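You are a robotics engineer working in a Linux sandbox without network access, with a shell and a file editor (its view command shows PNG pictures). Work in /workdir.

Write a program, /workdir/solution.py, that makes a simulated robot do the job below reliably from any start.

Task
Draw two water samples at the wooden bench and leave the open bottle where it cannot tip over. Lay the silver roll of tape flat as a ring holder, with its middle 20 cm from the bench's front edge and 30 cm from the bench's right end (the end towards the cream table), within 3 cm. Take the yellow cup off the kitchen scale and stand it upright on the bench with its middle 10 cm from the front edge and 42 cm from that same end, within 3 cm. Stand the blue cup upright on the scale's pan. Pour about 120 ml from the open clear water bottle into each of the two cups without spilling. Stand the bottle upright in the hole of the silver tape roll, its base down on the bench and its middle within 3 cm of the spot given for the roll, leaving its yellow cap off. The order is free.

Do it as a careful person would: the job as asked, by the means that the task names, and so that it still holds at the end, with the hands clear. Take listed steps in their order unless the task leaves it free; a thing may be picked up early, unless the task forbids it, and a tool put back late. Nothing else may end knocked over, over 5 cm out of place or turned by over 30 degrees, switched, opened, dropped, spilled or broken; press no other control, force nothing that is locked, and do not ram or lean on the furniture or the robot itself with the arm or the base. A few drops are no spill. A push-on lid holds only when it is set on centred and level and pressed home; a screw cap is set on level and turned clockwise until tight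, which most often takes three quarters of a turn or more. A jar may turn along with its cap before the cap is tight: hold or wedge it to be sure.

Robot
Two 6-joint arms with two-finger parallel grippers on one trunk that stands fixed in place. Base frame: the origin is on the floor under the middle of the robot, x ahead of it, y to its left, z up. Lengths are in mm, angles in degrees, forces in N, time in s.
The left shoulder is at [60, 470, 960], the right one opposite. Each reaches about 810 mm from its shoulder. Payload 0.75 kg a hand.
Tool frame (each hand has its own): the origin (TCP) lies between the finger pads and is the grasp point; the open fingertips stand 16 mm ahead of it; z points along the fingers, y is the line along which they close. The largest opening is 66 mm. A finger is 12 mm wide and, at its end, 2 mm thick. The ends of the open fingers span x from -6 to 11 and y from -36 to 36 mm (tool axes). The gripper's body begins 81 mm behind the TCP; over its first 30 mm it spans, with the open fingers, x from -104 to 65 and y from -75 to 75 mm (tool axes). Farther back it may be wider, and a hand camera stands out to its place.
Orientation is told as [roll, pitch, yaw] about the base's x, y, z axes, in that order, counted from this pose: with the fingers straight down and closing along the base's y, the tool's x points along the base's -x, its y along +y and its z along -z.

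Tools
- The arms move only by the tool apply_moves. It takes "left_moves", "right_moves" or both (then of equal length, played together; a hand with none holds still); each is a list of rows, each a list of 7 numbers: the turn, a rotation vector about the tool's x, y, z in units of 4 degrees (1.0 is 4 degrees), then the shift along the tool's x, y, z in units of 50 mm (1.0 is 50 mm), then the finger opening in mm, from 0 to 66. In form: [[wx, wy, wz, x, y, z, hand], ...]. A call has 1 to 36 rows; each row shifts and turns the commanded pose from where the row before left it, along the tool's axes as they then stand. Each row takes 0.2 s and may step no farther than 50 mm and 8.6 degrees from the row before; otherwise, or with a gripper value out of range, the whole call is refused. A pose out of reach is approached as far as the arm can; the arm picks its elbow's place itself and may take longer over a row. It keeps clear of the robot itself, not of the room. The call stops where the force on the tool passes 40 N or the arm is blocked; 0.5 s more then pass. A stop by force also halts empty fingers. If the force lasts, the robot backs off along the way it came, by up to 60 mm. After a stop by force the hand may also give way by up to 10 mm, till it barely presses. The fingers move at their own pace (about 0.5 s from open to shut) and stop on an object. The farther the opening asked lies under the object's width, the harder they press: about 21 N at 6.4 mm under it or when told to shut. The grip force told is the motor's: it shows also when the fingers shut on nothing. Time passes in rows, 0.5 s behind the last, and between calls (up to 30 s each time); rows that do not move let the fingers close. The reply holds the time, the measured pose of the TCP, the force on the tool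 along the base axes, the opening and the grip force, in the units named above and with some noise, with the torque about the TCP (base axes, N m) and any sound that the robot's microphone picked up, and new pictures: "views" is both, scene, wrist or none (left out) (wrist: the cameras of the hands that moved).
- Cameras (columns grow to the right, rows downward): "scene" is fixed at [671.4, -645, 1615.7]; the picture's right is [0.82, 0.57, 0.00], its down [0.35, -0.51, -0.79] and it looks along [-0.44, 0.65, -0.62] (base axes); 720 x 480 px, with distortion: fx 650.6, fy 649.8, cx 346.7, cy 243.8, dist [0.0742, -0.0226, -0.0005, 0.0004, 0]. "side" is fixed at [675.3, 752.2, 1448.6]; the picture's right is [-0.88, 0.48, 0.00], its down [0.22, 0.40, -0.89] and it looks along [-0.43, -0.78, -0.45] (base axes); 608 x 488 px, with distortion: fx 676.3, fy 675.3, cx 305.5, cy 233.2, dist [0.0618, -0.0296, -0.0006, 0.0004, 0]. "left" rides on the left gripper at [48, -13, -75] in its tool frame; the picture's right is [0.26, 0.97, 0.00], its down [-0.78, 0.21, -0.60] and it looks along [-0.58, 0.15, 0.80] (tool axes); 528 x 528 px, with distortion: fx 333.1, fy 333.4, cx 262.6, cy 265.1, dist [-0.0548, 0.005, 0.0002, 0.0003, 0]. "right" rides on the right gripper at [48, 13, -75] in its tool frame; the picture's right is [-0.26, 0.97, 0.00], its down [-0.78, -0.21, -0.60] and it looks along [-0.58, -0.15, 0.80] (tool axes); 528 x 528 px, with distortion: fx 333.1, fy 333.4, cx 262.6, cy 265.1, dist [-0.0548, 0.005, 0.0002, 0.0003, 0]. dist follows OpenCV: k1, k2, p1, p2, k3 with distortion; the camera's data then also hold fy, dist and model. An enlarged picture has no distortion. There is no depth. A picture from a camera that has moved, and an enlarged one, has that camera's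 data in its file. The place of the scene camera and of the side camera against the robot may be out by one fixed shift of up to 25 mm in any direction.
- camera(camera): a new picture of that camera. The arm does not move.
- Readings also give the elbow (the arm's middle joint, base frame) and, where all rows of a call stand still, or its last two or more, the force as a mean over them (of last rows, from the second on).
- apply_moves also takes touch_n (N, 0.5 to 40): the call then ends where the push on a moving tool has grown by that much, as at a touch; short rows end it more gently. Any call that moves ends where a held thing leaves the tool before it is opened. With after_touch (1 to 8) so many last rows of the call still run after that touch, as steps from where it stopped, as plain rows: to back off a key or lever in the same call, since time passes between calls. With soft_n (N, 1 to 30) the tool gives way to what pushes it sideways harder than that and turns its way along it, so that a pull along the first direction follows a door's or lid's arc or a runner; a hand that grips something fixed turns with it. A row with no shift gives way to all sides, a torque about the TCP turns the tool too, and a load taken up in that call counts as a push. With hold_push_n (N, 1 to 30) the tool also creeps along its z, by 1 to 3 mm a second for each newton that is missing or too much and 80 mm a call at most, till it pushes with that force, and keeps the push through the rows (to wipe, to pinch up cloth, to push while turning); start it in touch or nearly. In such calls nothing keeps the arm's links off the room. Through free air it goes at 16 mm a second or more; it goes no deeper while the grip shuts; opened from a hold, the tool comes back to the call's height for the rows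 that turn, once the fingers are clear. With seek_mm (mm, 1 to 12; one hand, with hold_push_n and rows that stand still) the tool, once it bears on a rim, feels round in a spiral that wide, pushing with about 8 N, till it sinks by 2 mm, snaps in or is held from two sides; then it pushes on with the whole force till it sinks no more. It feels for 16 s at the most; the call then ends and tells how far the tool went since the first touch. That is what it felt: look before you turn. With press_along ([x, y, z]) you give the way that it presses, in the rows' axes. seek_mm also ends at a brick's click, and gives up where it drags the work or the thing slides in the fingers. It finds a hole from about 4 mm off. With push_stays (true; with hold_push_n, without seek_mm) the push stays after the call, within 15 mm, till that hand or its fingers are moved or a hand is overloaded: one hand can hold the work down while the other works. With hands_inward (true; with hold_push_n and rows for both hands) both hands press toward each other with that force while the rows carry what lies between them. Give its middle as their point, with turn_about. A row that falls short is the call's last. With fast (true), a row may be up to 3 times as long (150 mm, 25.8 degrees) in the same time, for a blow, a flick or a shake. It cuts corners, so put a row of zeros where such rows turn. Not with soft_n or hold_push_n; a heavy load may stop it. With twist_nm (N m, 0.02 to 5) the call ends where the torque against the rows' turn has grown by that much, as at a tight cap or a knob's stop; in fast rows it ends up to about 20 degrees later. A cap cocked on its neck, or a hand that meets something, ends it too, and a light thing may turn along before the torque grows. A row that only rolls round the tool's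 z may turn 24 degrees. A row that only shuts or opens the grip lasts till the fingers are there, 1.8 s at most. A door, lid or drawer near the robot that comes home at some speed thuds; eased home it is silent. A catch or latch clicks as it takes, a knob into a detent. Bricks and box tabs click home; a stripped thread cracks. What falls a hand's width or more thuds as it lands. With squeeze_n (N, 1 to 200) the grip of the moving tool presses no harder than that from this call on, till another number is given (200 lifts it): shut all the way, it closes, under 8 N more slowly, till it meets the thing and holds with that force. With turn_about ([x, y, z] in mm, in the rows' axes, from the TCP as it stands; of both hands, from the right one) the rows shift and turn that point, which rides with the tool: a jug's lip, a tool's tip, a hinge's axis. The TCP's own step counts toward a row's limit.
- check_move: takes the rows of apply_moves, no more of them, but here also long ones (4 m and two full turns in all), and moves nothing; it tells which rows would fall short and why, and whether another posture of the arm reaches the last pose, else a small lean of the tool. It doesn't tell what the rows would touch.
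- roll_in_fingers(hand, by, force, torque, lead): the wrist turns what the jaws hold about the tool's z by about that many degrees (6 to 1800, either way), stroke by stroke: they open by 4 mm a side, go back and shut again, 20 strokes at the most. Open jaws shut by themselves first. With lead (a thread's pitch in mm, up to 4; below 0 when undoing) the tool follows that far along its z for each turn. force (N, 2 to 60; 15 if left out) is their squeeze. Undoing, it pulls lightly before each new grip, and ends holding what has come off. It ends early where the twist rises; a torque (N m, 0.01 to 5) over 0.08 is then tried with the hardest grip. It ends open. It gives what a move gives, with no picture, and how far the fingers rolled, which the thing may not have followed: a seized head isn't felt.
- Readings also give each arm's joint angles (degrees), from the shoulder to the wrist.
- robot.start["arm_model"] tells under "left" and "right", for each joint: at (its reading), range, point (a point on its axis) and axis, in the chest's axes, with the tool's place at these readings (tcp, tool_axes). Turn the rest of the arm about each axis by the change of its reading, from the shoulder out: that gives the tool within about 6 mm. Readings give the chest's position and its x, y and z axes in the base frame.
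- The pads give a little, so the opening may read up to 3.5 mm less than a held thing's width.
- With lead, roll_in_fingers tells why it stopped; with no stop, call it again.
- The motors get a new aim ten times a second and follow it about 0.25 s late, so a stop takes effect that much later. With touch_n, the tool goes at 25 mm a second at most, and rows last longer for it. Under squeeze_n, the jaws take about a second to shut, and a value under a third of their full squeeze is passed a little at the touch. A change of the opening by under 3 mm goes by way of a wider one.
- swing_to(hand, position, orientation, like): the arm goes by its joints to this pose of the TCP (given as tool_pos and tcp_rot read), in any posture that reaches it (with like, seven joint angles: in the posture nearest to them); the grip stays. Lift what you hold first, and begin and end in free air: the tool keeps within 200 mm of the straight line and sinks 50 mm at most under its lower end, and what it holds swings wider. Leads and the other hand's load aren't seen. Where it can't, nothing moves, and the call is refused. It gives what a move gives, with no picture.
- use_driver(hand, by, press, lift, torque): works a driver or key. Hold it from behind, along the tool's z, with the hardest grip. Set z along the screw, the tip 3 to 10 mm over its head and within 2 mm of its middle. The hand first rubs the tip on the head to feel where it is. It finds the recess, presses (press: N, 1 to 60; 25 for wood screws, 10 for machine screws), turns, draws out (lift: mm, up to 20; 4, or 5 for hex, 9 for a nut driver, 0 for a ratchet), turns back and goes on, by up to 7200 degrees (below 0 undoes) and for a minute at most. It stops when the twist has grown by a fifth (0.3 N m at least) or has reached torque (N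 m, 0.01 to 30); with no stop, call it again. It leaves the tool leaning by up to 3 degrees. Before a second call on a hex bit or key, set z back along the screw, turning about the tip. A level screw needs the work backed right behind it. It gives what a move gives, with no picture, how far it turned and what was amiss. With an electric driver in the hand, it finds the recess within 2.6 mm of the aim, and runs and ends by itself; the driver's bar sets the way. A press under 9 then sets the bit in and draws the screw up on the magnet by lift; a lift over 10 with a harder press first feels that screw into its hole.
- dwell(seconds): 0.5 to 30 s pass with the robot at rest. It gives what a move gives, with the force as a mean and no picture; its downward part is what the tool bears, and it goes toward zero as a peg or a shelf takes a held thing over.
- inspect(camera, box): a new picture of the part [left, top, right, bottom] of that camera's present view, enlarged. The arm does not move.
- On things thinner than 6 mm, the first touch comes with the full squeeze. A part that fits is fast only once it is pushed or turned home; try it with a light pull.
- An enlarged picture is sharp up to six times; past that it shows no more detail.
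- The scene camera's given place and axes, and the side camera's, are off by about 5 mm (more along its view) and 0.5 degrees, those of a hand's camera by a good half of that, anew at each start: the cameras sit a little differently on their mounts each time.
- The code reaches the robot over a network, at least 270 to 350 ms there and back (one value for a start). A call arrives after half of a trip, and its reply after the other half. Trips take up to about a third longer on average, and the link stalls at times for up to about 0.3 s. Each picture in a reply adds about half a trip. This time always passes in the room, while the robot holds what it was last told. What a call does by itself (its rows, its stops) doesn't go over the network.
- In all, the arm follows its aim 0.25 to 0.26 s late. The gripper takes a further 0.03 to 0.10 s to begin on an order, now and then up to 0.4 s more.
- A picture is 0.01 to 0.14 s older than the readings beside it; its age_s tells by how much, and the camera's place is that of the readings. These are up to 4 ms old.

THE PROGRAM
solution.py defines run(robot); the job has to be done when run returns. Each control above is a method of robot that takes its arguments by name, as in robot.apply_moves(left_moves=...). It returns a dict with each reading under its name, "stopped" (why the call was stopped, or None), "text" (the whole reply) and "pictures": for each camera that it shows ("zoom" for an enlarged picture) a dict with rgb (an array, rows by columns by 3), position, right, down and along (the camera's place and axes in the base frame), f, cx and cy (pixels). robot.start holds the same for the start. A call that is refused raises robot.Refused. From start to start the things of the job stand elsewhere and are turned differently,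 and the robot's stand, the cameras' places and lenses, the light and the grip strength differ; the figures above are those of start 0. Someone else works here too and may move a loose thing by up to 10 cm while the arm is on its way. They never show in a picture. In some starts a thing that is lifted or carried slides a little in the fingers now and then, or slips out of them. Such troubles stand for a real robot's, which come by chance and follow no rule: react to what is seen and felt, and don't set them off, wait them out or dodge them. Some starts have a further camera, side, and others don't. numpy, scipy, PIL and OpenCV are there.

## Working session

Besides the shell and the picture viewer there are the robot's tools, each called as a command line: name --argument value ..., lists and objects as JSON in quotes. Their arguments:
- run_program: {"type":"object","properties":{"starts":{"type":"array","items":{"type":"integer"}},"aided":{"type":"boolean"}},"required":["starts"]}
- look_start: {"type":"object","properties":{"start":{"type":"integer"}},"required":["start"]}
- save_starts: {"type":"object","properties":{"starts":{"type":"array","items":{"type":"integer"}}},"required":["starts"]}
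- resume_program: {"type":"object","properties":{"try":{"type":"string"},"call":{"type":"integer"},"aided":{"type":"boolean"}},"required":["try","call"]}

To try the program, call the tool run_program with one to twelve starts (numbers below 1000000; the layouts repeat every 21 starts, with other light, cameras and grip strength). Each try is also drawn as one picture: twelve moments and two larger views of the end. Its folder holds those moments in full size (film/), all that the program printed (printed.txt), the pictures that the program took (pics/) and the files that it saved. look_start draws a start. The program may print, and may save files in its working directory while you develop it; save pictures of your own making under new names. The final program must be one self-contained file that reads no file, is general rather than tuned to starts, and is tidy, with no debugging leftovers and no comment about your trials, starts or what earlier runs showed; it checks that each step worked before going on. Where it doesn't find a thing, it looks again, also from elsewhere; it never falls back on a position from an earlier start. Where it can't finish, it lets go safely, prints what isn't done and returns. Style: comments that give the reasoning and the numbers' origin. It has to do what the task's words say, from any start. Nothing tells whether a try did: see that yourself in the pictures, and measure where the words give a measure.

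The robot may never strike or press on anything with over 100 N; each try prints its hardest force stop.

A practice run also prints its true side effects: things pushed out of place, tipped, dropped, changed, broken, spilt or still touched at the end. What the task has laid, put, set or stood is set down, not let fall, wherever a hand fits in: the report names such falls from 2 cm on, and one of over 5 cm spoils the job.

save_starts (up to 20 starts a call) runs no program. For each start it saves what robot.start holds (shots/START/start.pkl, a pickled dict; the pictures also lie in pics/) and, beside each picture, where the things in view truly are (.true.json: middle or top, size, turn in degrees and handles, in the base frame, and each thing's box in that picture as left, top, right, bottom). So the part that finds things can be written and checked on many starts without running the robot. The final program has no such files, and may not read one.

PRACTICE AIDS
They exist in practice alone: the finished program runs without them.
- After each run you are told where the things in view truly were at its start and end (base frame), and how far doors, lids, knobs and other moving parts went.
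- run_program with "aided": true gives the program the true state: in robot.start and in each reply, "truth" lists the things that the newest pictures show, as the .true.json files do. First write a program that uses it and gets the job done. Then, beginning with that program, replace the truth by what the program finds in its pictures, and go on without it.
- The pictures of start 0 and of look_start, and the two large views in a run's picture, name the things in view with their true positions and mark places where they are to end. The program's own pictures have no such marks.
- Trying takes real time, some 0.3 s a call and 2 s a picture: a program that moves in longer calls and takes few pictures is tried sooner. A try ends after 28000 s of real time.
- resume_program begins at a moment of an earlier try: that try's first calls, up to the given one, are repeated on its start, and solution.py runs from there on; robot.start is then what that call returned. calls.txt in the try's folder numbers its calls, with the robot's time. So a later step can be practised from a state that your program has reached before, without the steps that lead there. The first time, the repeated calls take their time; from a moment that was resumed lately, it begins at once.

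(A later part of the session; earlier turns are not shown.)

```bash
cd /workdir/dev; cat p6_job.py
```

```text
# ---------------------------------------------------------------------------------------------
# Handling the things
# ---------------------------------------------------------------------------------------------
USUAL_HAND = {"tape": "right", "bottle": "right", "yellow": "left", "blue": "left"}
TITLE = {"tape": "roll", "bottle": "bottle", "yellow": "yellow cup", "blue": "blue cup",
         "scale": "scale", "bench": "bench's corner"}
GRAMS = {"tape": 250.0, "yellow": 45.0, "blue": 45.0, "bottle": 430.0}  # as they make an arm sag
LIFT = 16.0             # things are carried this low, so that one that slips has not far to fall
OVER_ROLL = TAPE_H + 16
THINNEST = {"tape": 9.0, "yellow": 1.0, "blue": 1.0, "bottle": 52.0}    # they read 18, 3 and 59
HOVER = 42.0            # this far above a pinch the fingertips are clear of the wall

# The roll and the cups are wider than the fingers open, so they are pinched by their wall:
# the wall's radius and height there, its lean, and the opening to go in with.
PINCH = {"tape": ((TAPE_R + TAPE_HOLE_R) / 2, TAPE_H - 14, 0.0, 48.0),
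         "yellow": (CUP_RIM_R - 1.5, CUP_H - 7, CUP_TAPER, 36.0),
         "blue": (CUP_RIM_R - 1.5, CUP_H - 7, CUP_TAPER, 36.0)}

# The bottle is held from the side, with fingers that dip this little; more would straighten the
# wrist. The first height is near its weight's middle. The second is for a bottle that stands behind
# the roll: it lets the hand's camera, which hangs 63 mm under the fingers, pass over that.
BOTTLE_DIP, BOTTLE_GRIPS = 4.0, (102.0, 122.0)


def pinch_pose(name, place, side, yaw, down):
    """The tool astride a thing's wall, on the left (side 1) or the right (side -1) of it."""
    radius, height, taper, _ = PINCH[name]
    # Slanting fingers trail behind their tips; this centres them on the curved wall.
    ahead = 9 * math.cos(math.radians(down)) * level(yaw)
    return (place + side * radius * level(yaw + 90) + ahead + height * UP,
            turn(-side * taper * level(yaw)) @ aim(yaw, down))


def pinch_way(pinch):
    """The tool's poses toward a pinch: with the thing in view, over its wall, astride it."""
    over = shifted(pinch, HOVER * UP)
    return shifted(over, -50 * pinch[1][:, 2]), over, pinch


def widest(name):
    return max(radius for radius, _, _ in SOLIDS[name])


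class Handler:
    """Grasps, carries and sets down the four loose things, looking before and after."""

    def __init__(self, robot):
        self.world = World(robot.start)
        self.eyes = Eyes(robot, self.world)
        self.arms = {hand: Arm(robot, self.world, hand) for hand in HANDS}
        self.arm_for = {name: self.arms[hand] for name, hand in USUAL_HAND.items()}
        self.home = dict(self.world.read)
        self.poured = {"yellow": 0, "blue": 0}
        self.engaged = {}   # the thing that a hand's fingers are around, shut on it or not

    def place_of(self, name):
        return self.world.pose(name)[0]

    def grams(self, name):
        water = -sum(self.poured.values()) if name == "bottle" else self.poured.get(name, 0)
        return GRAMS[name] + water

    def bottle_in_roll(self):
        offset = self.place_of("bottle") - self.place_of("tape")
        return norm(offset[:2]) < TAPE_HOLE_R and offset[2] < TAPE_H

    def is_empty(self, name):
        """Whether the fingers have shut too far to have this thing between them."""
        return self.world.opening[self.arm_for[name].hand] < THINNEST[name]

    # ----- looking ---------------------------------------------------------------------------

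    def sight(self, arm, name):
        """Find a standing thing afresh: from here, from further off, or anywhere on the bench."""
        eyes, place = self.eyes, self.place_of(name)

        def look():
            return name in eyes.study(eyes.take([arm.hand], place + 60 * UP, 220), afresh=name)

        if look():
            return
        for pose in eyes.viewpoints(arm, place + [[0, 0, 230.0]], 200)[::4][:3]:
            arm.travel(pose)
            if look():
                return
        if not self.world.locate(name, eyes.take([arm.hand, *eyes.fixed])):
            raise Trouble(f"the {TITLE[name]} is not to be seen standing anywhere")

    def check_place(self, name, expected, hand):
        """A Mishap for this hand if a thing has been found away from where it was expected."""
        if norm(self.place_of(name) - expected) > 15:
            raise Mishap(hand, f"the {TITLE[name]} is not where it was")

    def approach(self, name, way):
        """Bring a hand up to a thing in stages, looking whether somebody has moved it.

        way() gives the poses toward the thing, for its place as it is known by then. The last
        two are returned: the one that the hand has reached, and the grasp.
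        """
        arm = self.arm_for[name]
        for stage in range(len(way()) - 1):
            expected = self.place_of(name)
            arm.travel(way()[stage])
            self.sight(arm, name)
            self.check_place(name, expected, arm.hand)
        if norm(arm.pose()[0] - way()[-2][0]) > 30:     # it had to look from elsewhere
            arm.travel(way()[-2])
        self.engaged[arm.hand] = name
        return way()[-2:]

    def check_hold(self, name, hands=None):
        """Measure anew how a thing sits in the fingers; a Mishap if it has left them.

        Returns whether it is sure: seen by its own hand, and where the other cameras see it.
        """
        world, hand = self.world, self.arm_for[name].hand
        pictures = self.eyes.take(hands or [hand],
                                  self.place_of(name) + SOLIDS[name][-1][2] / 2 * UP)
        own, *others = sorted(pictures, key=lambda picture: picture.camera != hand)
        seated = world.let_slide(name, own)
        seen = name in self.eyes.study(pictures) or name in world.fit([own], [name])[0]
        if not seen:
            world.loosen(name, 3 * IN_FINGERS)
            seen = (name in world.fit(pictures, [name], FAR_REACHES)[0]
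                    or world.locate(name, pictures, STRAY))
        foot = self.place_of(name)
        if foot[2] - world.on_support(foot)[2] < 4 or (not seen and self.is_empty(name)):
            world.stand(name, foot, 5)
            self.rest(name)
            raise Mishap(hand, f"the {TITLE[name]} has slipped")
        return world.realign(hand, others, [name], witnesses=1) if seated else seen

    # ----- grasping --------------------------------------------------------------------------

    def plan_pinch(self, arm, name, goal, others):
        """The steepest pinch with room both here and at the goal: room, side, down and yaw."""
        def best_yaw(place, side, down):
            options = []
            for off in range(-90, 91, 15):
                pose = pinch_pose(name, place, side, arm.bearing(place) + off, down)
                room = arm.room(pinch_way(pose), touching=[name], others=others)
                options.append((min(room, 15) - abs(off) / 30, arm.bearing(place) + off))
            return best_of(options)

        plans = []
        for down, side in itertools.product((88, 75, 66, 58, 50, 42), (1, -1)):
            if plans and best_of(plans)[0] > 15 + down / 5:
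                break
            (here, yaw), (there, _) = (best_yaw(place, side, down)
                                       for place in (self.place_of(name), goal))
            plans.append((min(here, there) + down / 5, min(here, there), side, down, yaw))
        return best_of(plans)[1:]

    def choose_pinch(self, name, goal):
        """Free a hand for a pinch. If the usual one lacks room, the other makes way or does it."""
        usual, options = self.arms[USUAL_HAND[name]], []
        for arm, alone in itertools.product((usual, self.arms[usual.other]), (False, True)):
            others = [self.home[arm.other]] if alone else None
            options.append((*self.plan_pinch(arm, name, goal, others), arm, alone))
            if options[-1][0] > 8:
                break
        room, *plan, arm, alone = best_of(options)
        if room < 0:
            raise Trouble(f"there is no room to move the {TITLE[name]}")
        if alone:
            self.park(arm.other)
        self.release(arm.hand)
        self.arm_for[name] = arm
        return plan

    def straddle(self, name, goal):
        """Bring the open fingers down on either side of a thing's wall."""
        side, down, yaw = self.choose_pinch(name, goal)
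        arm = self.arm_for[name]
        over, grasp = self.approach(
            name, lambda: pinch_way(pinch_pose(name, self.place_of(name), side, yaw, down)))
        arm.grip(PINCH[name][3])
        arm.settle(over, 2.5, 2)
        arm.move(grasp, speed=40)
        arm.settle(grasp, (2.5, 1.2, 2.5), 3)

    def bottle_way(self, yaw, height):
        """The tool's poses toward the bottle: two to look from, tips just short of it, holding."""
        grasp = self.place_of("bottle") + height * UP, aim(yaw, BOTTLE_DIP)
        return [shifted(grasp, up * UP - back * level(yaw))
                for back, up in ((110, 25), (72, 12), (38, 0), (0, 0))]

    def reach_round_bottle(self):
        """The fingers open only 2 mm wider than the bottle, so they are centred from close by."""
        arm, options = self.arm_for["bottle"], []
        self.release(arm.hand)
        for off, height in itertools.product(range(-40, 41, 8), BOTTLE_GRIPS):
            yaw = arm.bearing(self.place_of("bottle")) + off
            room = arm.room(self.bottle_way(yaw, height), touching=["bottle"])
            options.append((min(room, 12) - abs(off) / 8 - height / 5, room, yaw, height))
        _, room, yaw, height = best_of(options)
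        if room < 0:
            raise Trouble("there is no room to grasp the bottle")
        near, grasp = self.approach("bottle", lambda: self.bottle_way(yaw, height))
        arm.settle(near, (3, 0.5, 3), 6)
        halfway = between(near, grasp, 0.35)
        arm.move(halfway, speed=25)
        arm.settle(halfway, (3, 0.5, 4), 4)
        arm.move(grasp, speed=20)
        arm.settle(grasp, (3, 1.5, 2), 2)

    def grasp(self, name, goal=None):
        """See to it that a thing is in its hand."""
        if name not in self.engaged.values():
            if name == "bottle":
                self.reach_round_bottle()
            else:
                self.straddle(name, goal)
            self.arm_for[name].grip(0)
        hand = self.arm_for[name].hand
        if name not in self.world.holder:
            if self.is_empty(name):
                raise Mishap(hand, f"the fingers have missed the {TITLE[name]}")
            self.world.take(name, hand)

    def release(self, hand):
        """Open the fingers and draw them off: upward from a wall, backward from the bottle."""
        arm, name = self.arms[hand], self.engaged.get(hand)
        if not name:
            return
        self.rest(name)
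        arm.grip(PINCH[name][3] if name in PINCH else OPEN)
        here = arm.pose()
        if name in PINCH:
            clear = shifted(here, (self.place_of(name) - here[0]) * UP
                            + (PINCH[name][1] + HOVER) * UP)
            away = -50 * here[1] @ SIGHT
        else:
            back = -level(heading(here[1][:, 2]))
            clear, away = shifted(here, 40 * back), 60 * back + 25 * UP
        arm.move(clear, speed=30, rest=0)
        del self.engaged[hand]
        arm.opening = OPEN
        arm.move(shifted(clear, away), speed=50)
        self.sight(arm, name)

    def park(self, hand):
        self.release(hand)
        self.arms[hand].travel(self.home[hand])

    # ----- carrying --------------------------------------------------------------------------

    def tool_for(self, name, place, yaw=None):
        """The tool's pose that has the held thing upright at a place.

        yaw is the heading of the hand; without it the hand turns as little as may be.
        """
        local, tool = self.world.local(name), self.arm_for[name].pose()[1]
        axes = tool @ local[1]
        righting = turn(unit(np.cross(axes[:, 2], UP)) * lean(axes))
        if yaw is not None:
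            righting = about_z(yaw + 90 - heading((righting @ tool)[:, 1])) @ righting
        return compose((place, righting @ axes), invert(local))

    def best_yaw(self, name, place):
        """The heading that leaves the hand the most room to set a thing down and draw off."""
        arm, options = self.arm_for[name], []
        touching = ["tape"] if norm(place - self.place_of("tape")) < TAPE_HOLE_R else []
        for off in range(-88, 89, 8):
            yaw = arm.bearing(place) + off
            low = self.tool_for(name, place + 15 * UP, yaw)
            away = HOVER * UP if name in PINCH else -80 * level(yaw)
            room = arm.room([shifted(low, away), low], touching=touching)
            options.append((min(room, 15) + arm.ease(low) / 2 - abs(off) / 12, yaw))
        return best_of(options)[1]

    def route(self, arm, end):
        """The lowest and straightest way with room for the held thing from here to a pose."""
        here, near = arm.pose(), self.world.joints[arm.hand][3]
        across = unit(np.cross(UP, end[0] - here[0]))
        options = []
        for higher, aside in itertools.product((0, 20, 50, 110), (0, 40, -40, 80, -80, 130, -130)):
            height = max(here[0][2], end[0][2]) + higher
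            a, b = (shifted(pose, (height - pose[0][2]) * UP) for pose in (here, end))
            way = [a, shifted(between(a, b, 0.5), aside * across), b]
            room = arm.room(way, near, planning=False)
            options.append((min(room, 10) - higher / 25 - abs(aside) / 60, room, way + [end]))
            if options[0][0] >= 10:
                break
        _, room, way = best_of(options)
        if room < 2:
            raise Trouble("there is no free way for what the hand holds")
        return way

    def lift(self, name):
        """Raise a held thing off its support, and see that it has come along."""
        arm, foot = self.arm_for[name], self.place_of(name)
        height = OVER_ROLL if name == "bottle" and self.bottle_in_roll() else LIFT
        rise = self.world.on_support(foot)[2] + height - foot[2]
        if rise > 4:
            self.world.load[arm.hand] = self.grams(name)
            raised = shifted(arm.pose(), rise * UP)
            arm.move(raised, speed=25)
            if arm.pose()[0][2] < raised[0][2]:     # too high, it may have left the load behind
                arm.settle(raised, 3, 2)
            self.check_hold(name)

    def carry(self, name, end, hands=None):
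        """Take a held thing to a pose of the tool. end() gives it, anew after each look."""
        arm = self.arm_for[name]
        self.lift(name)
        arm.move(*self.route(arm, end()), speed=50)
        self.check_hold(name, hands)
        arm.settle(end(), 2.5, 3)

    def rest(self, name):
        """Note that a thing stands on its support again, which now bears its weight."""
        if name in self.world.holder:
            self.world.stand(name, self.place_of(name), 3)
        arm = self.arm_for[name]
        self.world.load[arm.hand] = 0.0
        arm.extra[:] = 0    # what the arm fell short by was the support's doing

    def lower(self, name, place):
        """Set a held thing down. Pressing on where it stops early would twist it in the fingers."""
        arm = self.arm_for[name]
        arm.move(self.tool_for(name, place + 3 * UP), speed=25)
        if self.place_of(name)[2] > place[2] + 11:
            raise Mishap(arm.hand, f"the {TITLE[name]} has come down on something")
        down = self.tool_for(name, place - 2 * UP)      # 2 mm for the error in its height
        arm.move(down, speed=12)
        if arm.pose()[0][2] > down[0][2] + 1:
            arm.move(shifted(arm.pose(), (down[0] - arm.pose()[0]) * UP), speed=12)
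        self.rest(name)

    def put(self, name, spot):
        """Move a thing to a spot and let go of it. Each look makes the spot's place more exact."""
        def place():
            return self.world.spot(*spot)

        self.grasp(name, place())
        yaw = self.best_yaw(name, place())
        self.carry(name, lambda: self.tool_for(name, place() + LIFT * UP, yaw))
        self.lower(name, place())
        self.release(self.arm_for[name].hand)

    def recover(self, hand):
        """After a mishap: keep a thing that is still well held, upright; else draw the hand off."""
        arm, name = self.arms[hand], self.engaged.get(hand)
        if name in self.world.holder and self.world.load[hand]:
            arm.move((arm.pose()[0] + LIFT * UP, self.tool_for(name, np.zeros(3))[1]), speed=40)
            self.check_hold(name)
        else:
            self.release(hand)
```

```bash
cd /workdir/dev; cat p7_job.py
```

```text
# ---------------------------------------------------------------------------------------------
# The job
# ---------------------------------------------------------------------------------------------
SPOTS = {"tape": ("bench", TAPE_SPOT), "yellow": ("bench", YELLOW_SPOT),
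         "blue": ("scale", PAN_MIDDLE)}
NEAR_ENOUGH = 15.0      # of the 30 mm allowed; the rest covers the error in seeing and the hole
MOST_STEPS, MOST_MISHAPS = 50, 12   # the job has twelve steps; the others are for mishaps

# Pouring is a roll of the wrist alone, which the arm does smoothly. At its end the lip is short
# of the cup's middle, so that the stream has the far half to land in, and a little above the rim.
LIP_SHORT, LIP_ABOVE = 12.0, 21.0
FIRST_DROP, GRAMS_PER_DEGREE = 77.5, 20.0   # read off the scale while tilting the full bottle
DRY_TILT = 62.0
# Water goes on running after the display is read: these shares of the last gain are still to
# come if the bottle stays as it is, and if it is righted at once.
RUN_ON, RUN_ON_RIGHTED = 0.55, 0.15

# Places from which the hands survey the bench before anything is known: (hand, TCP, yaw). The
# fingers point down and stay above the bottle's height.
SURVEY = [("right", (290, -215, 1190), 50), ("left", (255, 190, 1190), -55),
          ("left", (340, 270, 1190), -70), ("right", (330, -330, 1190), 68),
          ("right", (360, -380, 1190), -120), ("right", (330, -440, 1190), -100),
          ("right", (290, -215, 1190), 20), ("left", (255, 190, 1190), -25),
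          ("right", (340, -270, 1190), -95)]
WORKPLACE = np.array([430.0, -50.0, 960.0]), 270.0   # middle and radius of what both arms reach
WANTED = ("yellow", "scale", "blue", "tape", "bottle", "bench")


class Job(Handler):
    def __init__(self, robot):
        super().__init__(robot)
        self.empty = {}             # what the scale showed before each cup was filled
        self.surveys = 0
        self.views = {hand: [self.eyes.first[hand]] for hand in HANDS}
        self.lookouts = []          # further poses from which the left hand could watch
        self.rim_hits = 0

    def goal(self, name):
        return self.world.spot(*SPOTS[name])

    def knows_all(self):
        return all(map(self.world.knows, WANTED))

    def seek(self, pictures, names):
        for name in names:
            if not self.world.knows(name) and (name != "scale" or self.world.knows("yellow")):
                self.world.locate(name, pictures)

    def survey(self):
        """Look from the next place for what is still unknown, learning that arm's errors."""
        if self.surveys == len(SURVEY):
            raise Trouble("could not find the " + ", the ".join(
                TITLE[name] for name in WANTED if not self.world.knows(name)))
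        hand, place, yaw = SURVEY[self.surveys]
        self.surveys += 1
        self.arms[hand].swing((np.array(place, float), aim(yaw, 88)))
        pictures = self.eyes.take([hand])
        self.views[hand] += pictures
        if len(self.views[hand]) == 3:
            self.eyes.learn_mount(self.views[hand])
        self.eyes.study(pictures)
        self.seek(pictures, WANTED if yaw < -90 else WANTED[:5])

    # ----- placing ---------------------------------------------------------------------------

    def free_spot(self, name):
        """The nearest place between the job's spots where a thing is in nobody's way."""
        world = self.world
        taken = [(self.place_of(other), widest(other)) for other in LOOSE if other != name]
        taken += [(self.goal(other), widest(other)) for other in ("tape", "yellow")]
        taken += [(world.spot("scale", (x, y)), 40) for x in (-70, 0, 70) for y in (-45, 45)]

        def rating(local):
            here = world.spot("bench", local)
            gap = min(norm(here - place) - radius - widest(name) for place, radius in taken)
            # Within 400 mm of the shoulder the elbow can't fold far enough for a level hand.
            cramped = max(400 - norm(here - self.arm_for[name].linkage.shoulder), 0)
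            return min(gap, 45) - cramped - norm(here - self.place_of(name)) / 20

        return "bench", max(itertools.product(range(60, 300, 20), range(160, 470, 20)), key=rating)

    def bring(self, name, spot):
        """One step toward having a thing at a spot; what is in the way goes first."""
        if "bottle" in self.world.holder:
            if name == "tape":
                return self.put("bottle", self.free_spot("bottle"))
            return self.holster()
        for other in LOOSE:
            gap = min(norm((self.place_of(other) - at)[:2]) - widest(other) - widest(name)
                      for at in (self.world.spot(*spot), self.place_of(name)))
            if other != name and gap < 4:
                return self.put(other, self.free_spot(other))
        return self.put(name, spot)

    def watch(self, points, others, distance):
        """Bring the left hand's camera to where it sees these points while the right hand works."""
        left = self.arms["left"]
        self.lookouts = self.eyes.viewpoints(left, np.array(points), distance, others + [None])[::3]
        if self.lookouts:
            left.travel(self.lookouts.pop(0))

    def holster(self):
        """Lower the bottle through the roll's hole onto the bench. The fingers stay shut."""
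        right = self.arms["right"]
        self.grasp("bottle")
        hole = self.place_of("tape")
        yaw = self.best_yaw("bottle", hole)

        # The hole is 5.7 mm wider all round. After hitting the rim, it is felt for 5 mm to one
        # side; steps of 137 degrees spread the tries evenly.
        aside = 5 * level(137 * self.rim_hits) * (self.rim_hits > 0)

        def over_hole(height=OVER_ROLL):
            return self.tool_for("bottle", self.place_of("tape") + aside + height * UP, yaw)

        rim = [hole + TAPE_H * UP + 50 * level(a) for a in range(0, 360, 45)]
        self.watch(rim + [hole + 130 * UP],
                   way_through([right.pose(), over_hole(), over_hole(0)], 60), 280)
        self.carry("bottle", over_hole, HANDS)
        if not self.is_placed("tape"):
            return
        right.settle(over_hole(), 1.2)
        inside = over_hole(TAPE_H - 18)
        right.move(inside, speed=20)
        if right.pose()[0][2] > inside[0][2] + 5:   # going freely, it ends within 3 mm
            self.rim_hits += 1
            raise Mishap("right", "the bottle has come down on the roll's rim")
        self.check_hold("bottle", HANDS)
        if not self.bottle_in_roll():
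            raise Mishap("right", "the bottle has not gone into the hole")
        self.lower("bottle", self.place_of("tape") + aside)

    # ----- pouring ---------------------------------------------------------------------------

    def weigh(self):
        """The grams on the scale's display, read by the left hand's camera."""
        world = self.world
        for tries in range(1, 13):
            picture = self.eyes.zoom("left", world.spot("scale", DISPLAY_MIDDLE), 60)
            if picture:
                world.fit([picture], ["scale"], (8, 4, 3))
                grams = read_display(picture, world.pose("left"), world.pose("scale"))
                if grams is not None:
                    return grams
            if tries % 3 == 0 and self.lookouts:
                self.arms["left"].travel(self.lookouts.pop(0))
                self.eyes.study(self.eyes.take(["left"]))
        raise Trouble("the scale's display can't be read")

    def lip(self, tool):
        """The lowest point of the tilted bottle's mouth, at this pose of the tool."""
        foot, axes = compose(tool, self.world.local("bottle"))
        return foot + BOTTLE_H * axes[:, 2] - LIP_R * UP

    def brim(self):
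        """The tilt at which the water that is left stands at the lip."""
        return FIRST_DROP + sum(self.poured.values()) / GRAMS_PER_DEGREE

    def last_tilt(self, cup):
        """The tilt at which a cup will have got its sample."""
        return self.brim() + (SAMPLE - self.poured[cup]) / GRAMS_PER_DEGREE

    def pouring_pose(self, cup, yaw, tilt):
        """The tool's pose with the bottle tilted by a roll toward the left of yaw."""
        foot, axes = self.world.local("bottle")
        upright = aim(yaw, BOTTLE_DIP, -heading(-axes[:, 2]))
        last = upright @ about_z(-self.last_tilt(cup))
        offset = ((CUP_H + LIP_ABOVE) * UP - LIP_SHORT * level(yaw + 90)
                  - self.lip((np.zeros(3), last)))
        # A bottle that is held high starts higher, for its foot to clear the scale.
        raised = max(LIFT - (offset + upright @ foot)[2], 0) * ramp(tilt, DRY_TILT, 0)
        return self.place_of(cup) + offset + raised * UP, upright @ about_z(-tilt)

    def pouring_way(self, cup, yaw):
        return [self.pouring_pose(cup, yaw, tilt)
                for tilt in np.linspace(0, self.last_tilt(cup) + 2, 9)]

    def plan_pour(self, cup):
        """The heading of the hand that gives the most room and the easiest posture."""
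        right, options = self.arms["right"], []
        bearing = right.bearing(self.place_of(cup))
        for yaw in bearing + np.arange(-40, 31, 4):
            way = self.pouring_way(cup, yaw)
            room = right.room(way, others=[self.home["left"]])
            options.append((min(room, 14) + right.ease(way[0]), room, yaw))
        _, room, yaw = best_of(options)
        if room < 3:
            raise Trouble(f"there is no room to pour into the {TITLE[cup]}")
        return yaw

    def pour(self, cup):
        """Fill a cup on the scale, tilting in small steps until the display shows the sample."""
        right, world = self.arms["right"], self.world
        if norm(self.place_of(cup) - self.goal("blue")) > 45:     # not wholly on the pan
            self.bring(cup, SPOTS["blue"])
            return
        self.grasp("bottle")
        yaw, planned = self.plan_pour(cup), self.place_of(cup)

        def over_cup(tilt):
            self.check_place(cup, planned, "right")
            return self.pouring_pose(cup, yaw, tilt)

        def tilt():
            return lean(world.pose("bottle")[1])

        def check_aim():
            if not self.check_hold("bottle", HANDS):
                raise Mishap("right", "it is not clear where the bottle's mouth is")

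        def gain():
            before, self.poured[cup] = self.poured[cup], self.weigh() - self.empty[cup]
            return self.poured[cup] - before

        display = [world.spot("scale", np.add(DISPLAY_MIDDLE, np.multiply(DISPLAY_HALF, corner)))
                   + UP for corner in itertools.product((-1, 1), repeat=2)]
        self.watch(display + [planned + (CUP_H + 25) * UP] * 2,
                   self.pouring_way(cup, yaw)[::2], 230)
        self.sight(self.arms["left"], cup)
        self.check_place(cup, planned, "right")
        if cup not in self.empty:
            self.empty[cup] = self.weigh()
        self.carry("bottle", lambda: over_cup(0), HANDS)
        right.move(over_cup(DRY_TILT))
        check_aim()
        right.settle(over_cup(DRY_TILT), 3)
        right.roll(tilt() - self.brim() + 2, 7.5)
        while True:
            seen, missed = world.fit(self.eyes.take(HANDS), ["bottle", cup], (5, 3))
            if missed or "bottle" not in seen:
                check_aim()
            # The bottle may slide in the fingers; that the arm rises as it empties is harmless.
            off = over_cup(tilt())[0] - right.pose()[0]
            gained = gain()
            missing = SAMPLE - self.poured[cup]
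            if missing - RUN_ON_RIGHTED * gained < 4:
                break
            if tilt() > self.brim() + 8:
                raise Trouble("no water arrives on the scale")
            if norm(off[:2]) > 8 or not -20 < off[2] < 8:
                right.move(shifted(right.pose(), off), speed=20)
            right.roll(-np.clip(0.8 * (missing - RUN_ON * gained) / GRAMS_PER_DEGREE, 0, 3), 3)
        right.roll(tilt() - DRY_TILT, 10)
        right.move(self.pouring_pose(cup, yaw, 0))
        gain()
        print(f"The {TITLE[cup]} holds {self.poured[cup]} ml.")

    # ----- the whole -------------------------------------------------------------------------

    def is_placed(self, name):
        if name in self.world.holder or not self.knows_all():
            return False
        if name == "bottle":
            return self.is_placed("tape") and self.bottle_in_roll()
        return norm(self.place_of(name) - self.goal(name)) < NEAR_ENOUGH

    def withdraw(self):
        """Take the hands away from the things."""
        for hand in HANDS:
            self.park(hand)
        self.look_over()

    def look_over(self):
        """See with the fixed cameras whether everything is still where it was left."""
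        if self.world.knows("bench"):
            self.eyes.study(self.eyes.take([], self.world.spot("bench", (170, 420)), 280))

    def undone(self):
        """What is left to do, in order: (words, a step toward it)."""
        def placing(name, words):
            return self.is_placed(name), words, lambda: self.bring(name, SPOTS[name])

        def filling(cup):
            full = self.poured[cup] > 0.9 * SAMPLE
            return full, f"fill the {TITLE[cup]}", lambda: self.pour(cup)

        clear = all(norm(self.arms[hand].pose()[0] - self.home[hand][0]) < 40 for hand in HANDS)
        items = [(self.surveys >= 5 and self.knows_all(), "find the things", self.survey),
                 placing("tape", "lay the roll at its spot"), filling("yellow"),
                 placing("yellow", "stand the yellow cup at its spot"),
                 placing("blue", "stand the blue cup on the scale"), filling("blue"),
                 (self.is_placed("bottle"), "stand the bottle in the roll", self.holster),
                 (clear, "take the hands clear", self.withdraw)]
        return [(words, step) for done, words, step in items if not done]

    def work(self):
        self.seek(self.eyes.take([], *WORKPLACE), WANTED[:5])
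        upset, mishaps = None, 0
        for _ in range(MOST_STEPS):
            if not self.undone():
                return
            try:
                if upset:
                    self.recover(upset)
                    upset = None
                else:
                    self.undone()[0][1]()
            except Mishap as mishap:
                upset, mishaps = mishap.hand, mishaps + 1
                if mishaps > MOST_MISHAPS:
                    break
                print(f"Going back a step: {mishap}.")
        raise Trouble("there were too many mishaps")

    def let_go(self):
        """Set down what the hands hold, and take them away. What can't be set down is kept."""
        def bears(name):
            return self.world.load[self.arm_for[name].hand] > 0

        for name in filter(bears, list(self.world.holder)):
            attempt(self.recover, self.arm_for[name].hand)
            if name == "bottle" and self.is_placed("tape"):
                attempt(self.holster)
            if bears(name):
                attempt(self.put, name, self.free_spot(name))
            if bears(name):
                attempt(self.lower, name, self.world.on_support(self.place_of(name)))
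        for hand, arm in self.arms.items():
            if self.world.load[hand]:
                print(f"The {hand} hand still holds the {TITLE[self.engaged[hand]]}.")
            elif attempt(self.release, hand) or hand not in self.engaged:
                attempt(arm.travel, self.home[hand])
        self.look_over()


def attempt(step, *arguments):
    """Whether a step went through; if not, the reason is printed."""
    try:
        step(*arguments)
        return True
    except (Mishap, Trouble) as reason:
        print(f"Stopped: {reason}.")
        return False


def run(robot):
    job = Job(robot)
    for _ in range(2):      # fresh grasps and fresh looks may cure what stopped the first go
        if attempt(job.work):
            break
        job.let_go()
    left = [words for words, _ in job.undone()]
    print("Not done: " + "; ".join(left) + "." if left else "The job is done.")
```

```bash
cd /workdir/dev; cat p4_arm.py; cat p5_eyes.py
```

```text
# ---------------------------------------------------------------------------------------------
# Moving an arm
# ---------------------------------------------------------------------------------------------
ROW_S, ROW_MM, ROW_DEG, MOST_ROWS = 0.2, 50.0, 4.0, 36      # the units and limits of apply_moves
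REST_ROWS = 3           # the soft joints creep on for about a second after a move
ROOMY = 25.0            # more clearance than this makes a way no better
CEILING = BENCH_Z + BOTTLE_H + 30   # above this a hand passes over everything within its reach
NO_WAY = -1000.0
SWING_SPEED = 20.0      # degrees a second; faster, the joints' friction nears the force stop
BENT = 12.0             # degrees from straight at which the wrist still follows rows safely
ASTRAY = 90.0, 10.0     # mm and degrees from the command: twice what the loaded arm sags

# The joints are soft and have friction, so a command has to lead the angle that is wanted.
# Fitted to the differences between commands and readings, joint by joint from the waist out.
SAG = np.array([0, 0.165, 0.095, 0.3, 0.25, 0])             # degrees per N m of weight
FRICTION = np.array([0.14, 0.52, 0.28, 0.3, 0.22, 0.26])    # degrees, the way the joint turns
DRAG = np.array([0, 0.058, 0.02, 0, 0, 0])                  # more of that per N m
LOAD_COUNTS = 1.6       # a load makes the arm sag this much more than its own weight does
# Reversing a heavy joint jolts the arm, which is not worth it for less than this many degrees.
TRIFLE = np.array([0.04, 0.13, 0.1, 0.1, 0.08, 0.08])


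def gap_to(points, pose, solid):
    """How far points are from a thing; below zero inside it."""
    local = (points - pose[0]) @ pose[1]
    radius, bottom, top = np.array(solid, float).T[..., None]
    out = norm(local[:, :2]) - radius
    over = np.maximum(bottom - local[:, 2], local[:, 2] - top)
    return np.where((out > 0) & (over > 0), np.hypot(out, over), np.maximum(out, over)).min(0)


def hull(name):
    """Points on a thing's surface, in its own axes."""
    spokes = np.array([level(a) for a in range(0, 360, 20)])
    return np.vstack([radius * spokes + h * UP for radius, bottom, top in SOLIDS[name]
                      for h in np.linspace(bottom, top, 2 + int(top - bottom) // 25)])


def way_through(poses, step=25.0):
    """Poses along straight lines through the given ones, at most step mm or step / 3 deg apart."""
    way = [poses[0]]
    for a, b in zip(poses, poses[1:]):
        count = math.ceil(max(norm(b[0] - a[0]), 3 * norm(turn_between(a[1], b[1])), 1e-6) / step)
        way += [between(a, b, (i + 1) / count) for i in range(count)]
    return way


def eased(seconds, rest=REST_ROWS):
    """For each row the share of a move that is done by then, starting and stopping gently."""
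    count = max(math.ceil(seconds / ROW_S), 1)
    share = np.minimum(np.arange(1, count + 1 + rest) / count, 1)
    return share ** 2 * (3 - 2 * share)


class Arm:
    """Moves one tool to true poses, which the World turns into readings."""

    def __init__(self, robot, world, hand):
        self.robot, self.world, self.hand = robot, world, hand
        self.other = HANDS[1 - HANDS.index(hand)]
        self.linkage = world.linkage[hand]
        self.command, self.opening = world.read[hand], OPEN
        self.sense = np.zeros(6, int)   # the way in which each joint last turned: 1 or -1
        self.extra = np.zeros((3, 6))   # lead found missing lately, in rows indexed by sense

    def pose(self):
        return self.world.tool(self.hand)

    def bearing(self, place):
        """The heading of a place from the shoulder: the wrist is straightest when aimed so."""
        return heading(place - self.linkage.shoulder)

    # ----- planning --------------------------------------------------------------------------

    def joints_along(self, way, near=0.0, planning=True):
        """Joint readings along a way; None if it leaves the reach or whirls the wrist round.

        Plans keep further from the limits, to leave something for later corrections.
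        """
        margin, straightest = (8, 42) if planning else (0, 12)
        path = []
        for pose in way:
            joints = self.world.joints_for(self.hand, pose, near)
            if joints is None or (abs(joints - self.linkage.limits.mean(1))
                                  > np.ptp(self.linkage.limits, axis=1) / 2 - margin).any():
                return None
            if joints[2] < straightest or (path and abs(joints - path[-1]).max() > 60):
                return None
            path.append(joints)
            near = joints[3]
        return path

    def clearance(self, way, opening=None, touching=(), load=None, others=None):
        """The least gap, along a way, from this arm and its load to everything else.

        touching names things that the arm may touch; load is (name, pose in the tool's axes).
        """
        world, gaps = self.world, [ROOMY]
        carried = [name for name, hand in world.holder.items() if hand == self.hand]
        if load is None and carried:
            load = carried[0], world.local(carried[0])
        things = {name: pose for name, pose in world.poses().items()
                  if name in SOLIDS and name not in (*touching, *carried, load and load[0])}
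        middles, radii = map(np.concatenate, zip(*(world.balls(self.hand, pose, opening)
                                                   for pose in way)))
        for beside in others or [None]:
            far_middles, far_radii = world.balls(self.other, beside)
            gaps.append((norm(middles[:, None] - far_middles) - radii[:, None] - far_radii).min()
                        - 15)   # the arms' own planner wants more room than things need
        if load:
            surface = np.vstack([place + hull(load[0]) @ axes.T
                                 for place, axes in (compose(pose, load[1]) for pose in way)])
            middles, radii = np.vstack([middles, surface]), np.pad(radii, (0, len(surface)))
        gaps += [(gap_to(middles, pose, SOLIDS[name]) - radii).min()
                 for name, pose in things.items()]
        return min(*gaps, (middles[:, 2] - radii - world.on_support(middles)[:, 2]).min())

    def room(self, poses, near=0.0, planning=True, **options):
        """The clearance along lines through these poses; NO_WAY if the arm can't follow them."""
        way = way_through(poses)
        path = self.joints_along(way, near, planning)
        if path is None or min(joints[4] * np.sign(path[0][4]) for joints in path) < 6:
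            return NO_WAY   # a wrist that passes straight, or nearly, whirls round
        return self.clearance(way, **options)

    def ease(self, pose):
        """A rating of the posture, up to 0.

        The joints' friction shows as force on the tool, the more so the straighter the elbow and
        the wrist are; with both nearly straight it can set off the force stop by itself.
        """
        joints = self.world.joints_for(self.hand, pose, 0)
        if joints is None:
            return NO_WAY
        return min(joints[2] - 72, 0) / 3 + min(abs(joints[4]) - 20, 0) / 2

    def above(self, pose, ceiling, near=0.0):
        """A pose up and back from this one, from which the hand can swing over everything."""
        bearing, options = self.bearing(pose[0]), []
        for pitch, back in itertools.product((0, 20), range(0, 201, 25)):
            high = pose[0] - back * level(bearing), turn(pitch * level(bearing - 90)) @ pose[1]
            middles, radii = self.world.balls(self.hand, high)
            high = shifted(high, max(0, ceiling - (middles[:, 2] - radii)[:-10].min()) * UP)
            room = min(self.room([pose, high], near, planning=False), self.room([high]), 12)
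            options.append((room + self.ease(high) / 5 - pitch / 20 - back / 200, high))
        return best_of(options)[1]

    # ----- moving ----------------------------------------------------------------------------

    def joints_at(self, pose, near):
        joints = self.world.joints_for(self.hand, pose, near)
        if joints is None:
            raise Trouble(f"the {self.hand} arm can't reach where it has to go")
        return joints

    def command_for(self, joints):
        """The command that brings the joints to these readings, coming the way they last turned."""
        torque = self.linkage.torque(joints, LOAD_COUNTS * self.world.load[self.hand])
        lead = self.sense * (FRICTION + DRAG * abs(torque)) - SAG * torque
        return self.linkage.forward(joints + lead + self.extra[self.sense, range(6)])[0]

    def order(self, control, command, **arguments):
        """Call a control that is to end with this commanded pose, and check that it did."""
        try:
            reply = control(**arguments)
        except self.robot.Refused as refusal:
            raise Trouble(f"the {self.hand} arm refused to move: {refusal}") from refusal
        self.world.note(reply)
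        self.command, read = command, self.world.read[self.hand]
        off = norm(np.array([read[0] - command[0], turn_between(read[1], command[1])]))
        if reply["stopped"] or "out of reach" in reply["text"] or (off > ASTRAY).any():
            self.command = read
            raise Mishap(self.hand, reply["stopped"] or f"the {self.hand} arm fell short")

    def jump(self, joints):
        """Go a short way by swing_to. If it refuses, nothing has changed and rows have to do."""
        place, axes = command = self.command_for(joints)
        angles = Rotation.from_matrix(axes @ FINGERS_DOWN).as_euler("xyz", degrees=True)
        with contextlib.suppress(Trouble):
            self.order(self.robot.swing_to, command, hand=self.hand, position=place.tolist(),
                       orientation=angles.tolist(), like=np.insert(joints, 2, 0).tolist())

    def send(self, commands):
        """Command these poses, one a row or, where a step is too long for that, more.

        Rows are steps from the robot's own commanded pose, which is unknown after a call that
        has ended early. swing_to takes a pose outright, so a jump on the spot makes it known.
        """
        commands = way_through([self.command, *commands])[1:]
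        for first in range(0, len(commands), MOST_ROWS):
            rows, (place, axes) = [], self.command
            for pose in commands[first:first + MOST_ROWS]:
                rows.append([*(turn_between(axes, pose[1]) @ axes / ROW_DEG).tolist(),
                             *((pose[0] - place) @ axes / ROW_MM).tolist(), self.opening])
                place, axes = pose
            try:
                self.order(self.robot.apply_moves, (place, axes), **{self.hand + "_moves": rows})
            except Mishap:
                self.sense[:] = self.extra[:] = 0
                self.jump(self.world.joints[self.hand])
                raise

    def follow(self, path, times, rest=REST_ROWS):
        """Take the joints through these readings at about these times."""
        at = eased(times[-1], rest) * times[-1]
        commands, turned_at, sense = [], path[0], self.sense
        for joints in np.transpose([np.interp(at, times, angles) for angles in zip(*path)]):
            change = np.where(abs(joints - turned_at) > TRIFLE, joints - turned_at, 0)
            turned_at = turned_at + change
            sense = np.where(change, np.sign(change), sense).astype(int)
            self.sense += np.sign(sense - self.sense)   # a reversal takes two rows
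            self.extra *= np.exp(-abs(change) / 30)
            commands.append(self.command_for(joints))
        self.send(commands)
        if rest:    # what the joints that moved fell short by is added to their lead
            short = path[-1] - self.joints_at(self.pose(), path[-1][3])
            self.extra[self.sense, range(6)] += short * (turned_at != path[0])
            self.extra = self.extra.clip(-1.5, 1.5)

    def move(self, *poses, speed=80.0, rest=REST_ROWS):
        """Run along lines through these poses; for the speed, 4 mm count as one degree."""
        way = way_through([self.pose(), *poses], 8)
        path = self.joints_along(way, self.world.joints[self.hand][3], planning=False)
        if path is None:
            raise Trouble(f"the {self.hand} arm can't reach where it has to go")
        lengths = np.cumsum([0] + [max(norm(b[0] - a[0]), 4 * norm(turn_between(a[1], b[1])), 1e-6)
                                   for a, b in zip(way, way[1:])])
        self.follow(path, lengths / speed, rest)

    def sweep(self, joints, rest=REST_ROWS):
        """Turn each joint evenly to these readings."""
        start = self.world.joints[self.hand]
        self.follow((start, joints), (0, max(abs(joints - start).max() / SWING_SPEED, 2)), rest)

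    def swing(self, pose, near=0.0):
        """Go to a pose by the joints; unlike a line, this may pass the straight wrist.

        Rows can stick where the wrist is straight, so that short stretch is left to swing_to.
        For more than that, swing_to doesn't keep close enough to a known way.
        """
        start, end = self.world.joints[self.hand], self.joints_at(pose, near)
        if start[4] * end[4] < 0:
            shares = (abs(start[4]) + np.array([-BENT, BENT])) / abs(end[4] - start[4])
            before, after = start + np.outer(shares.clip(0, 1), end - start)
            self.sweep(before, rest=0)
            self.jump(after)
        self.sweep(end)

    def roll(self, by, speed):
        """Turn the last joint alone; the others keep their commands and so stay as they are."""
        place, axes = self.command
        self.sense[5] = np.sign(by * self.linkage.sign[5]) or self.sense[5]
        self.send([(place, axes @ about_z(by * share))
                   for share in eased(abs(by) / speed, 2 * REST_ROWS)])

    def settle(self, pose, within=1.5, tries=4):
        """Correct until the tool is there; within may differ along the tool's three axes."""
        for _ in range(tries):
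            place, axes = self.pose()
            if ((abs((pose[0] - place) @ axes) < within).all()
                    and norm(turn_between(axes, pose[1])) < 0.8):
                return
            self.move(pose, speed=40)

    def grip(self, opening):
        """Set the fingers, and give them a second to get there."""
        self.opening = float(opening)
        self.send([self.command] * 5)

    def travel(self, pose):
        """Take the empty hand to a pose: straight if there is room, else over everything."""
        here, near = self.pose(), self.world.joints[self.hand][3]
        if (self.room([here, pose], near, planning=False) > self.clearance([here, pose]) - 3
                and abs(self.joints_along(way_through([here, pose]), near, False)[-1][3]) < 90):
            self.move(pose)
            return
        last = self.joints_at(pose, 0)[3]
        for ceiling in CEILING + np.array([0, 40, 80]):     # a swing sags between its ends
            out, back = self.above(here, ceiling, near), self.above(pose, ceiling)
            path = np.linspace(self.joints_at(out, near), self.joints_at(back, last), 16)
            if self.clearance([self.linkage.forward(joints)[0] for joints in path]) > 12:
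                break
        if norm(out[0] - here[0]) > 1:
            self.move(out, rest=0)
        self.swing(back, last)
        if norm(back[0] - pose[0]) > 1:
            self.move(pose)
# ---------------------------------------------------------------------------------------------
# Looking
# ---------------------------------------------------------------------------------------------
STRAY = 130.0           # others move things by up to 100 mm
SIGHT = about_y(-19)[:, 2]  # in the tool's axes, the line of sight that the fingers hide least


class Eyes:
    """Takes pictures and keeps the World up to date with them."""

    def __init__(self, robot, world):
        self.robot, self.world = robot, world
        self.first = {camera: world.picture(camera, data)
                      for camera, data in robot.start["pictures"].items()}
        self.fixed = [camera for camera in self.first if camera not in HANDS]

    def snap(self, camera):
        return self.world.picture(camera, self.robot.camera(camera=camera)["pictures"][camera])

    def zoom(self, camera, point, radius):
        """An enlarged picture of what lies within radius of a point; None if it is out of view."""
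        eye, whole = self.world.pose(camera), self.first[camera]
        middle = whole.project(eye, point)
        half = radius * whole.focal[0] / norm(point - eye[0])
        box = np.clip([middle - half, middle + half], 0, whole.size).astype(int)
        if (box[1] - box[0] < 0.7 * half).any() or (point - eye[0]) @ eye[1][:, 2] < 0:
            return None
        reply = self.robot.inspect(camera=camera, box=box.ravel().tolist())
        return self.world.picture(camera, reply["pictures"]["zoom"])

    def take(self, cameras, point=None, radius=190):
        """Pictures from these cameras and, if a point is given, of it from the fixed ones."""
        zooms = [self.zoom(camera, point, radius) for camera in self.fixed if point is not None]
        return [self.snap(camera) for camera in cameras] + list(filter(None, zooms))

    def learn_mount(self, pictures):
        """See from where a hand's own fingers are in its pictures how its camera is mounted.

        Taking each pixel at its lightest removes dark things behind them that have like edges.
        """
        merged = copy.copy(pictures[0])
        merged.rgb = np.max([picture.rgb for picture in pictures], 0)
        self.world.fit([merged], ["fingers"])

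    def study(self, pictures, afresh=None):
        """Fit all things, and seek those that have gone. Returns the names of the things seen.

        The thing named afresh is sought without trusting that it has stayed in its place.
        """
        world = self.world
        standing = [name for name in world.poses() if name not in world.holder]
        for picture in pictures:
            if picture.camera in HANDS:
                world.realign(picture.camera, [picture], standing, witnesses=2)
        seen, missed = world.fit(pictures, [name for name in world.poses() if name != afresh])
        for name in missed + [afresh]:
            if name in LOOSE + ("scale",) and name not in world.holder:
                if world.locate(name, pictures, STRAY):
                    seen.append(name)
        return seen

    def viewpoint(self, hand, point, distance, yaw, down):
        """The tool's pose from which its camera has a point in plain view at this distance."""
        axes = aim(yaw, down)
        return point - axes @ (distance * SIGHT + self.world.local(hand)[0]), axes

    def viewpoints(self, arm, points, distance, others=None):
        """Poses for watching these points, the best first: roomy, steep, with nothing between."""
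        world, middle, rated = self.world, np.mean(points, 0), []
        poses = world.poses()
        arms = [world.balls(arm.other, beside) for beside in others or [None]]
        for farther, off, down in itertools.product((0, 50, 110), (0, -20, 20, -40, 40),
                                                    (85, 70, 55, 40)):
            pose = self.viewpoint(arm.hand, middle, distance + farther, arm.bearing(middle) + off,
                                  down)
            eye = compose(pose, world.local(arm.hand))[0]
            shown = world.unhidden(None, eye, points, poses)
            for middles, radii in arms:
                shown &= ~behind_balls(eye, points, middles, radii)
            room = arm.room([pose], others=others)
            if room > 10:
                rated.append((room + 60 * shown.mean() + (down - abs(off) - farther) / 10, pose))
        return [pose for _, pose in sorted(rated, key=lambda option: -option[0])]
```

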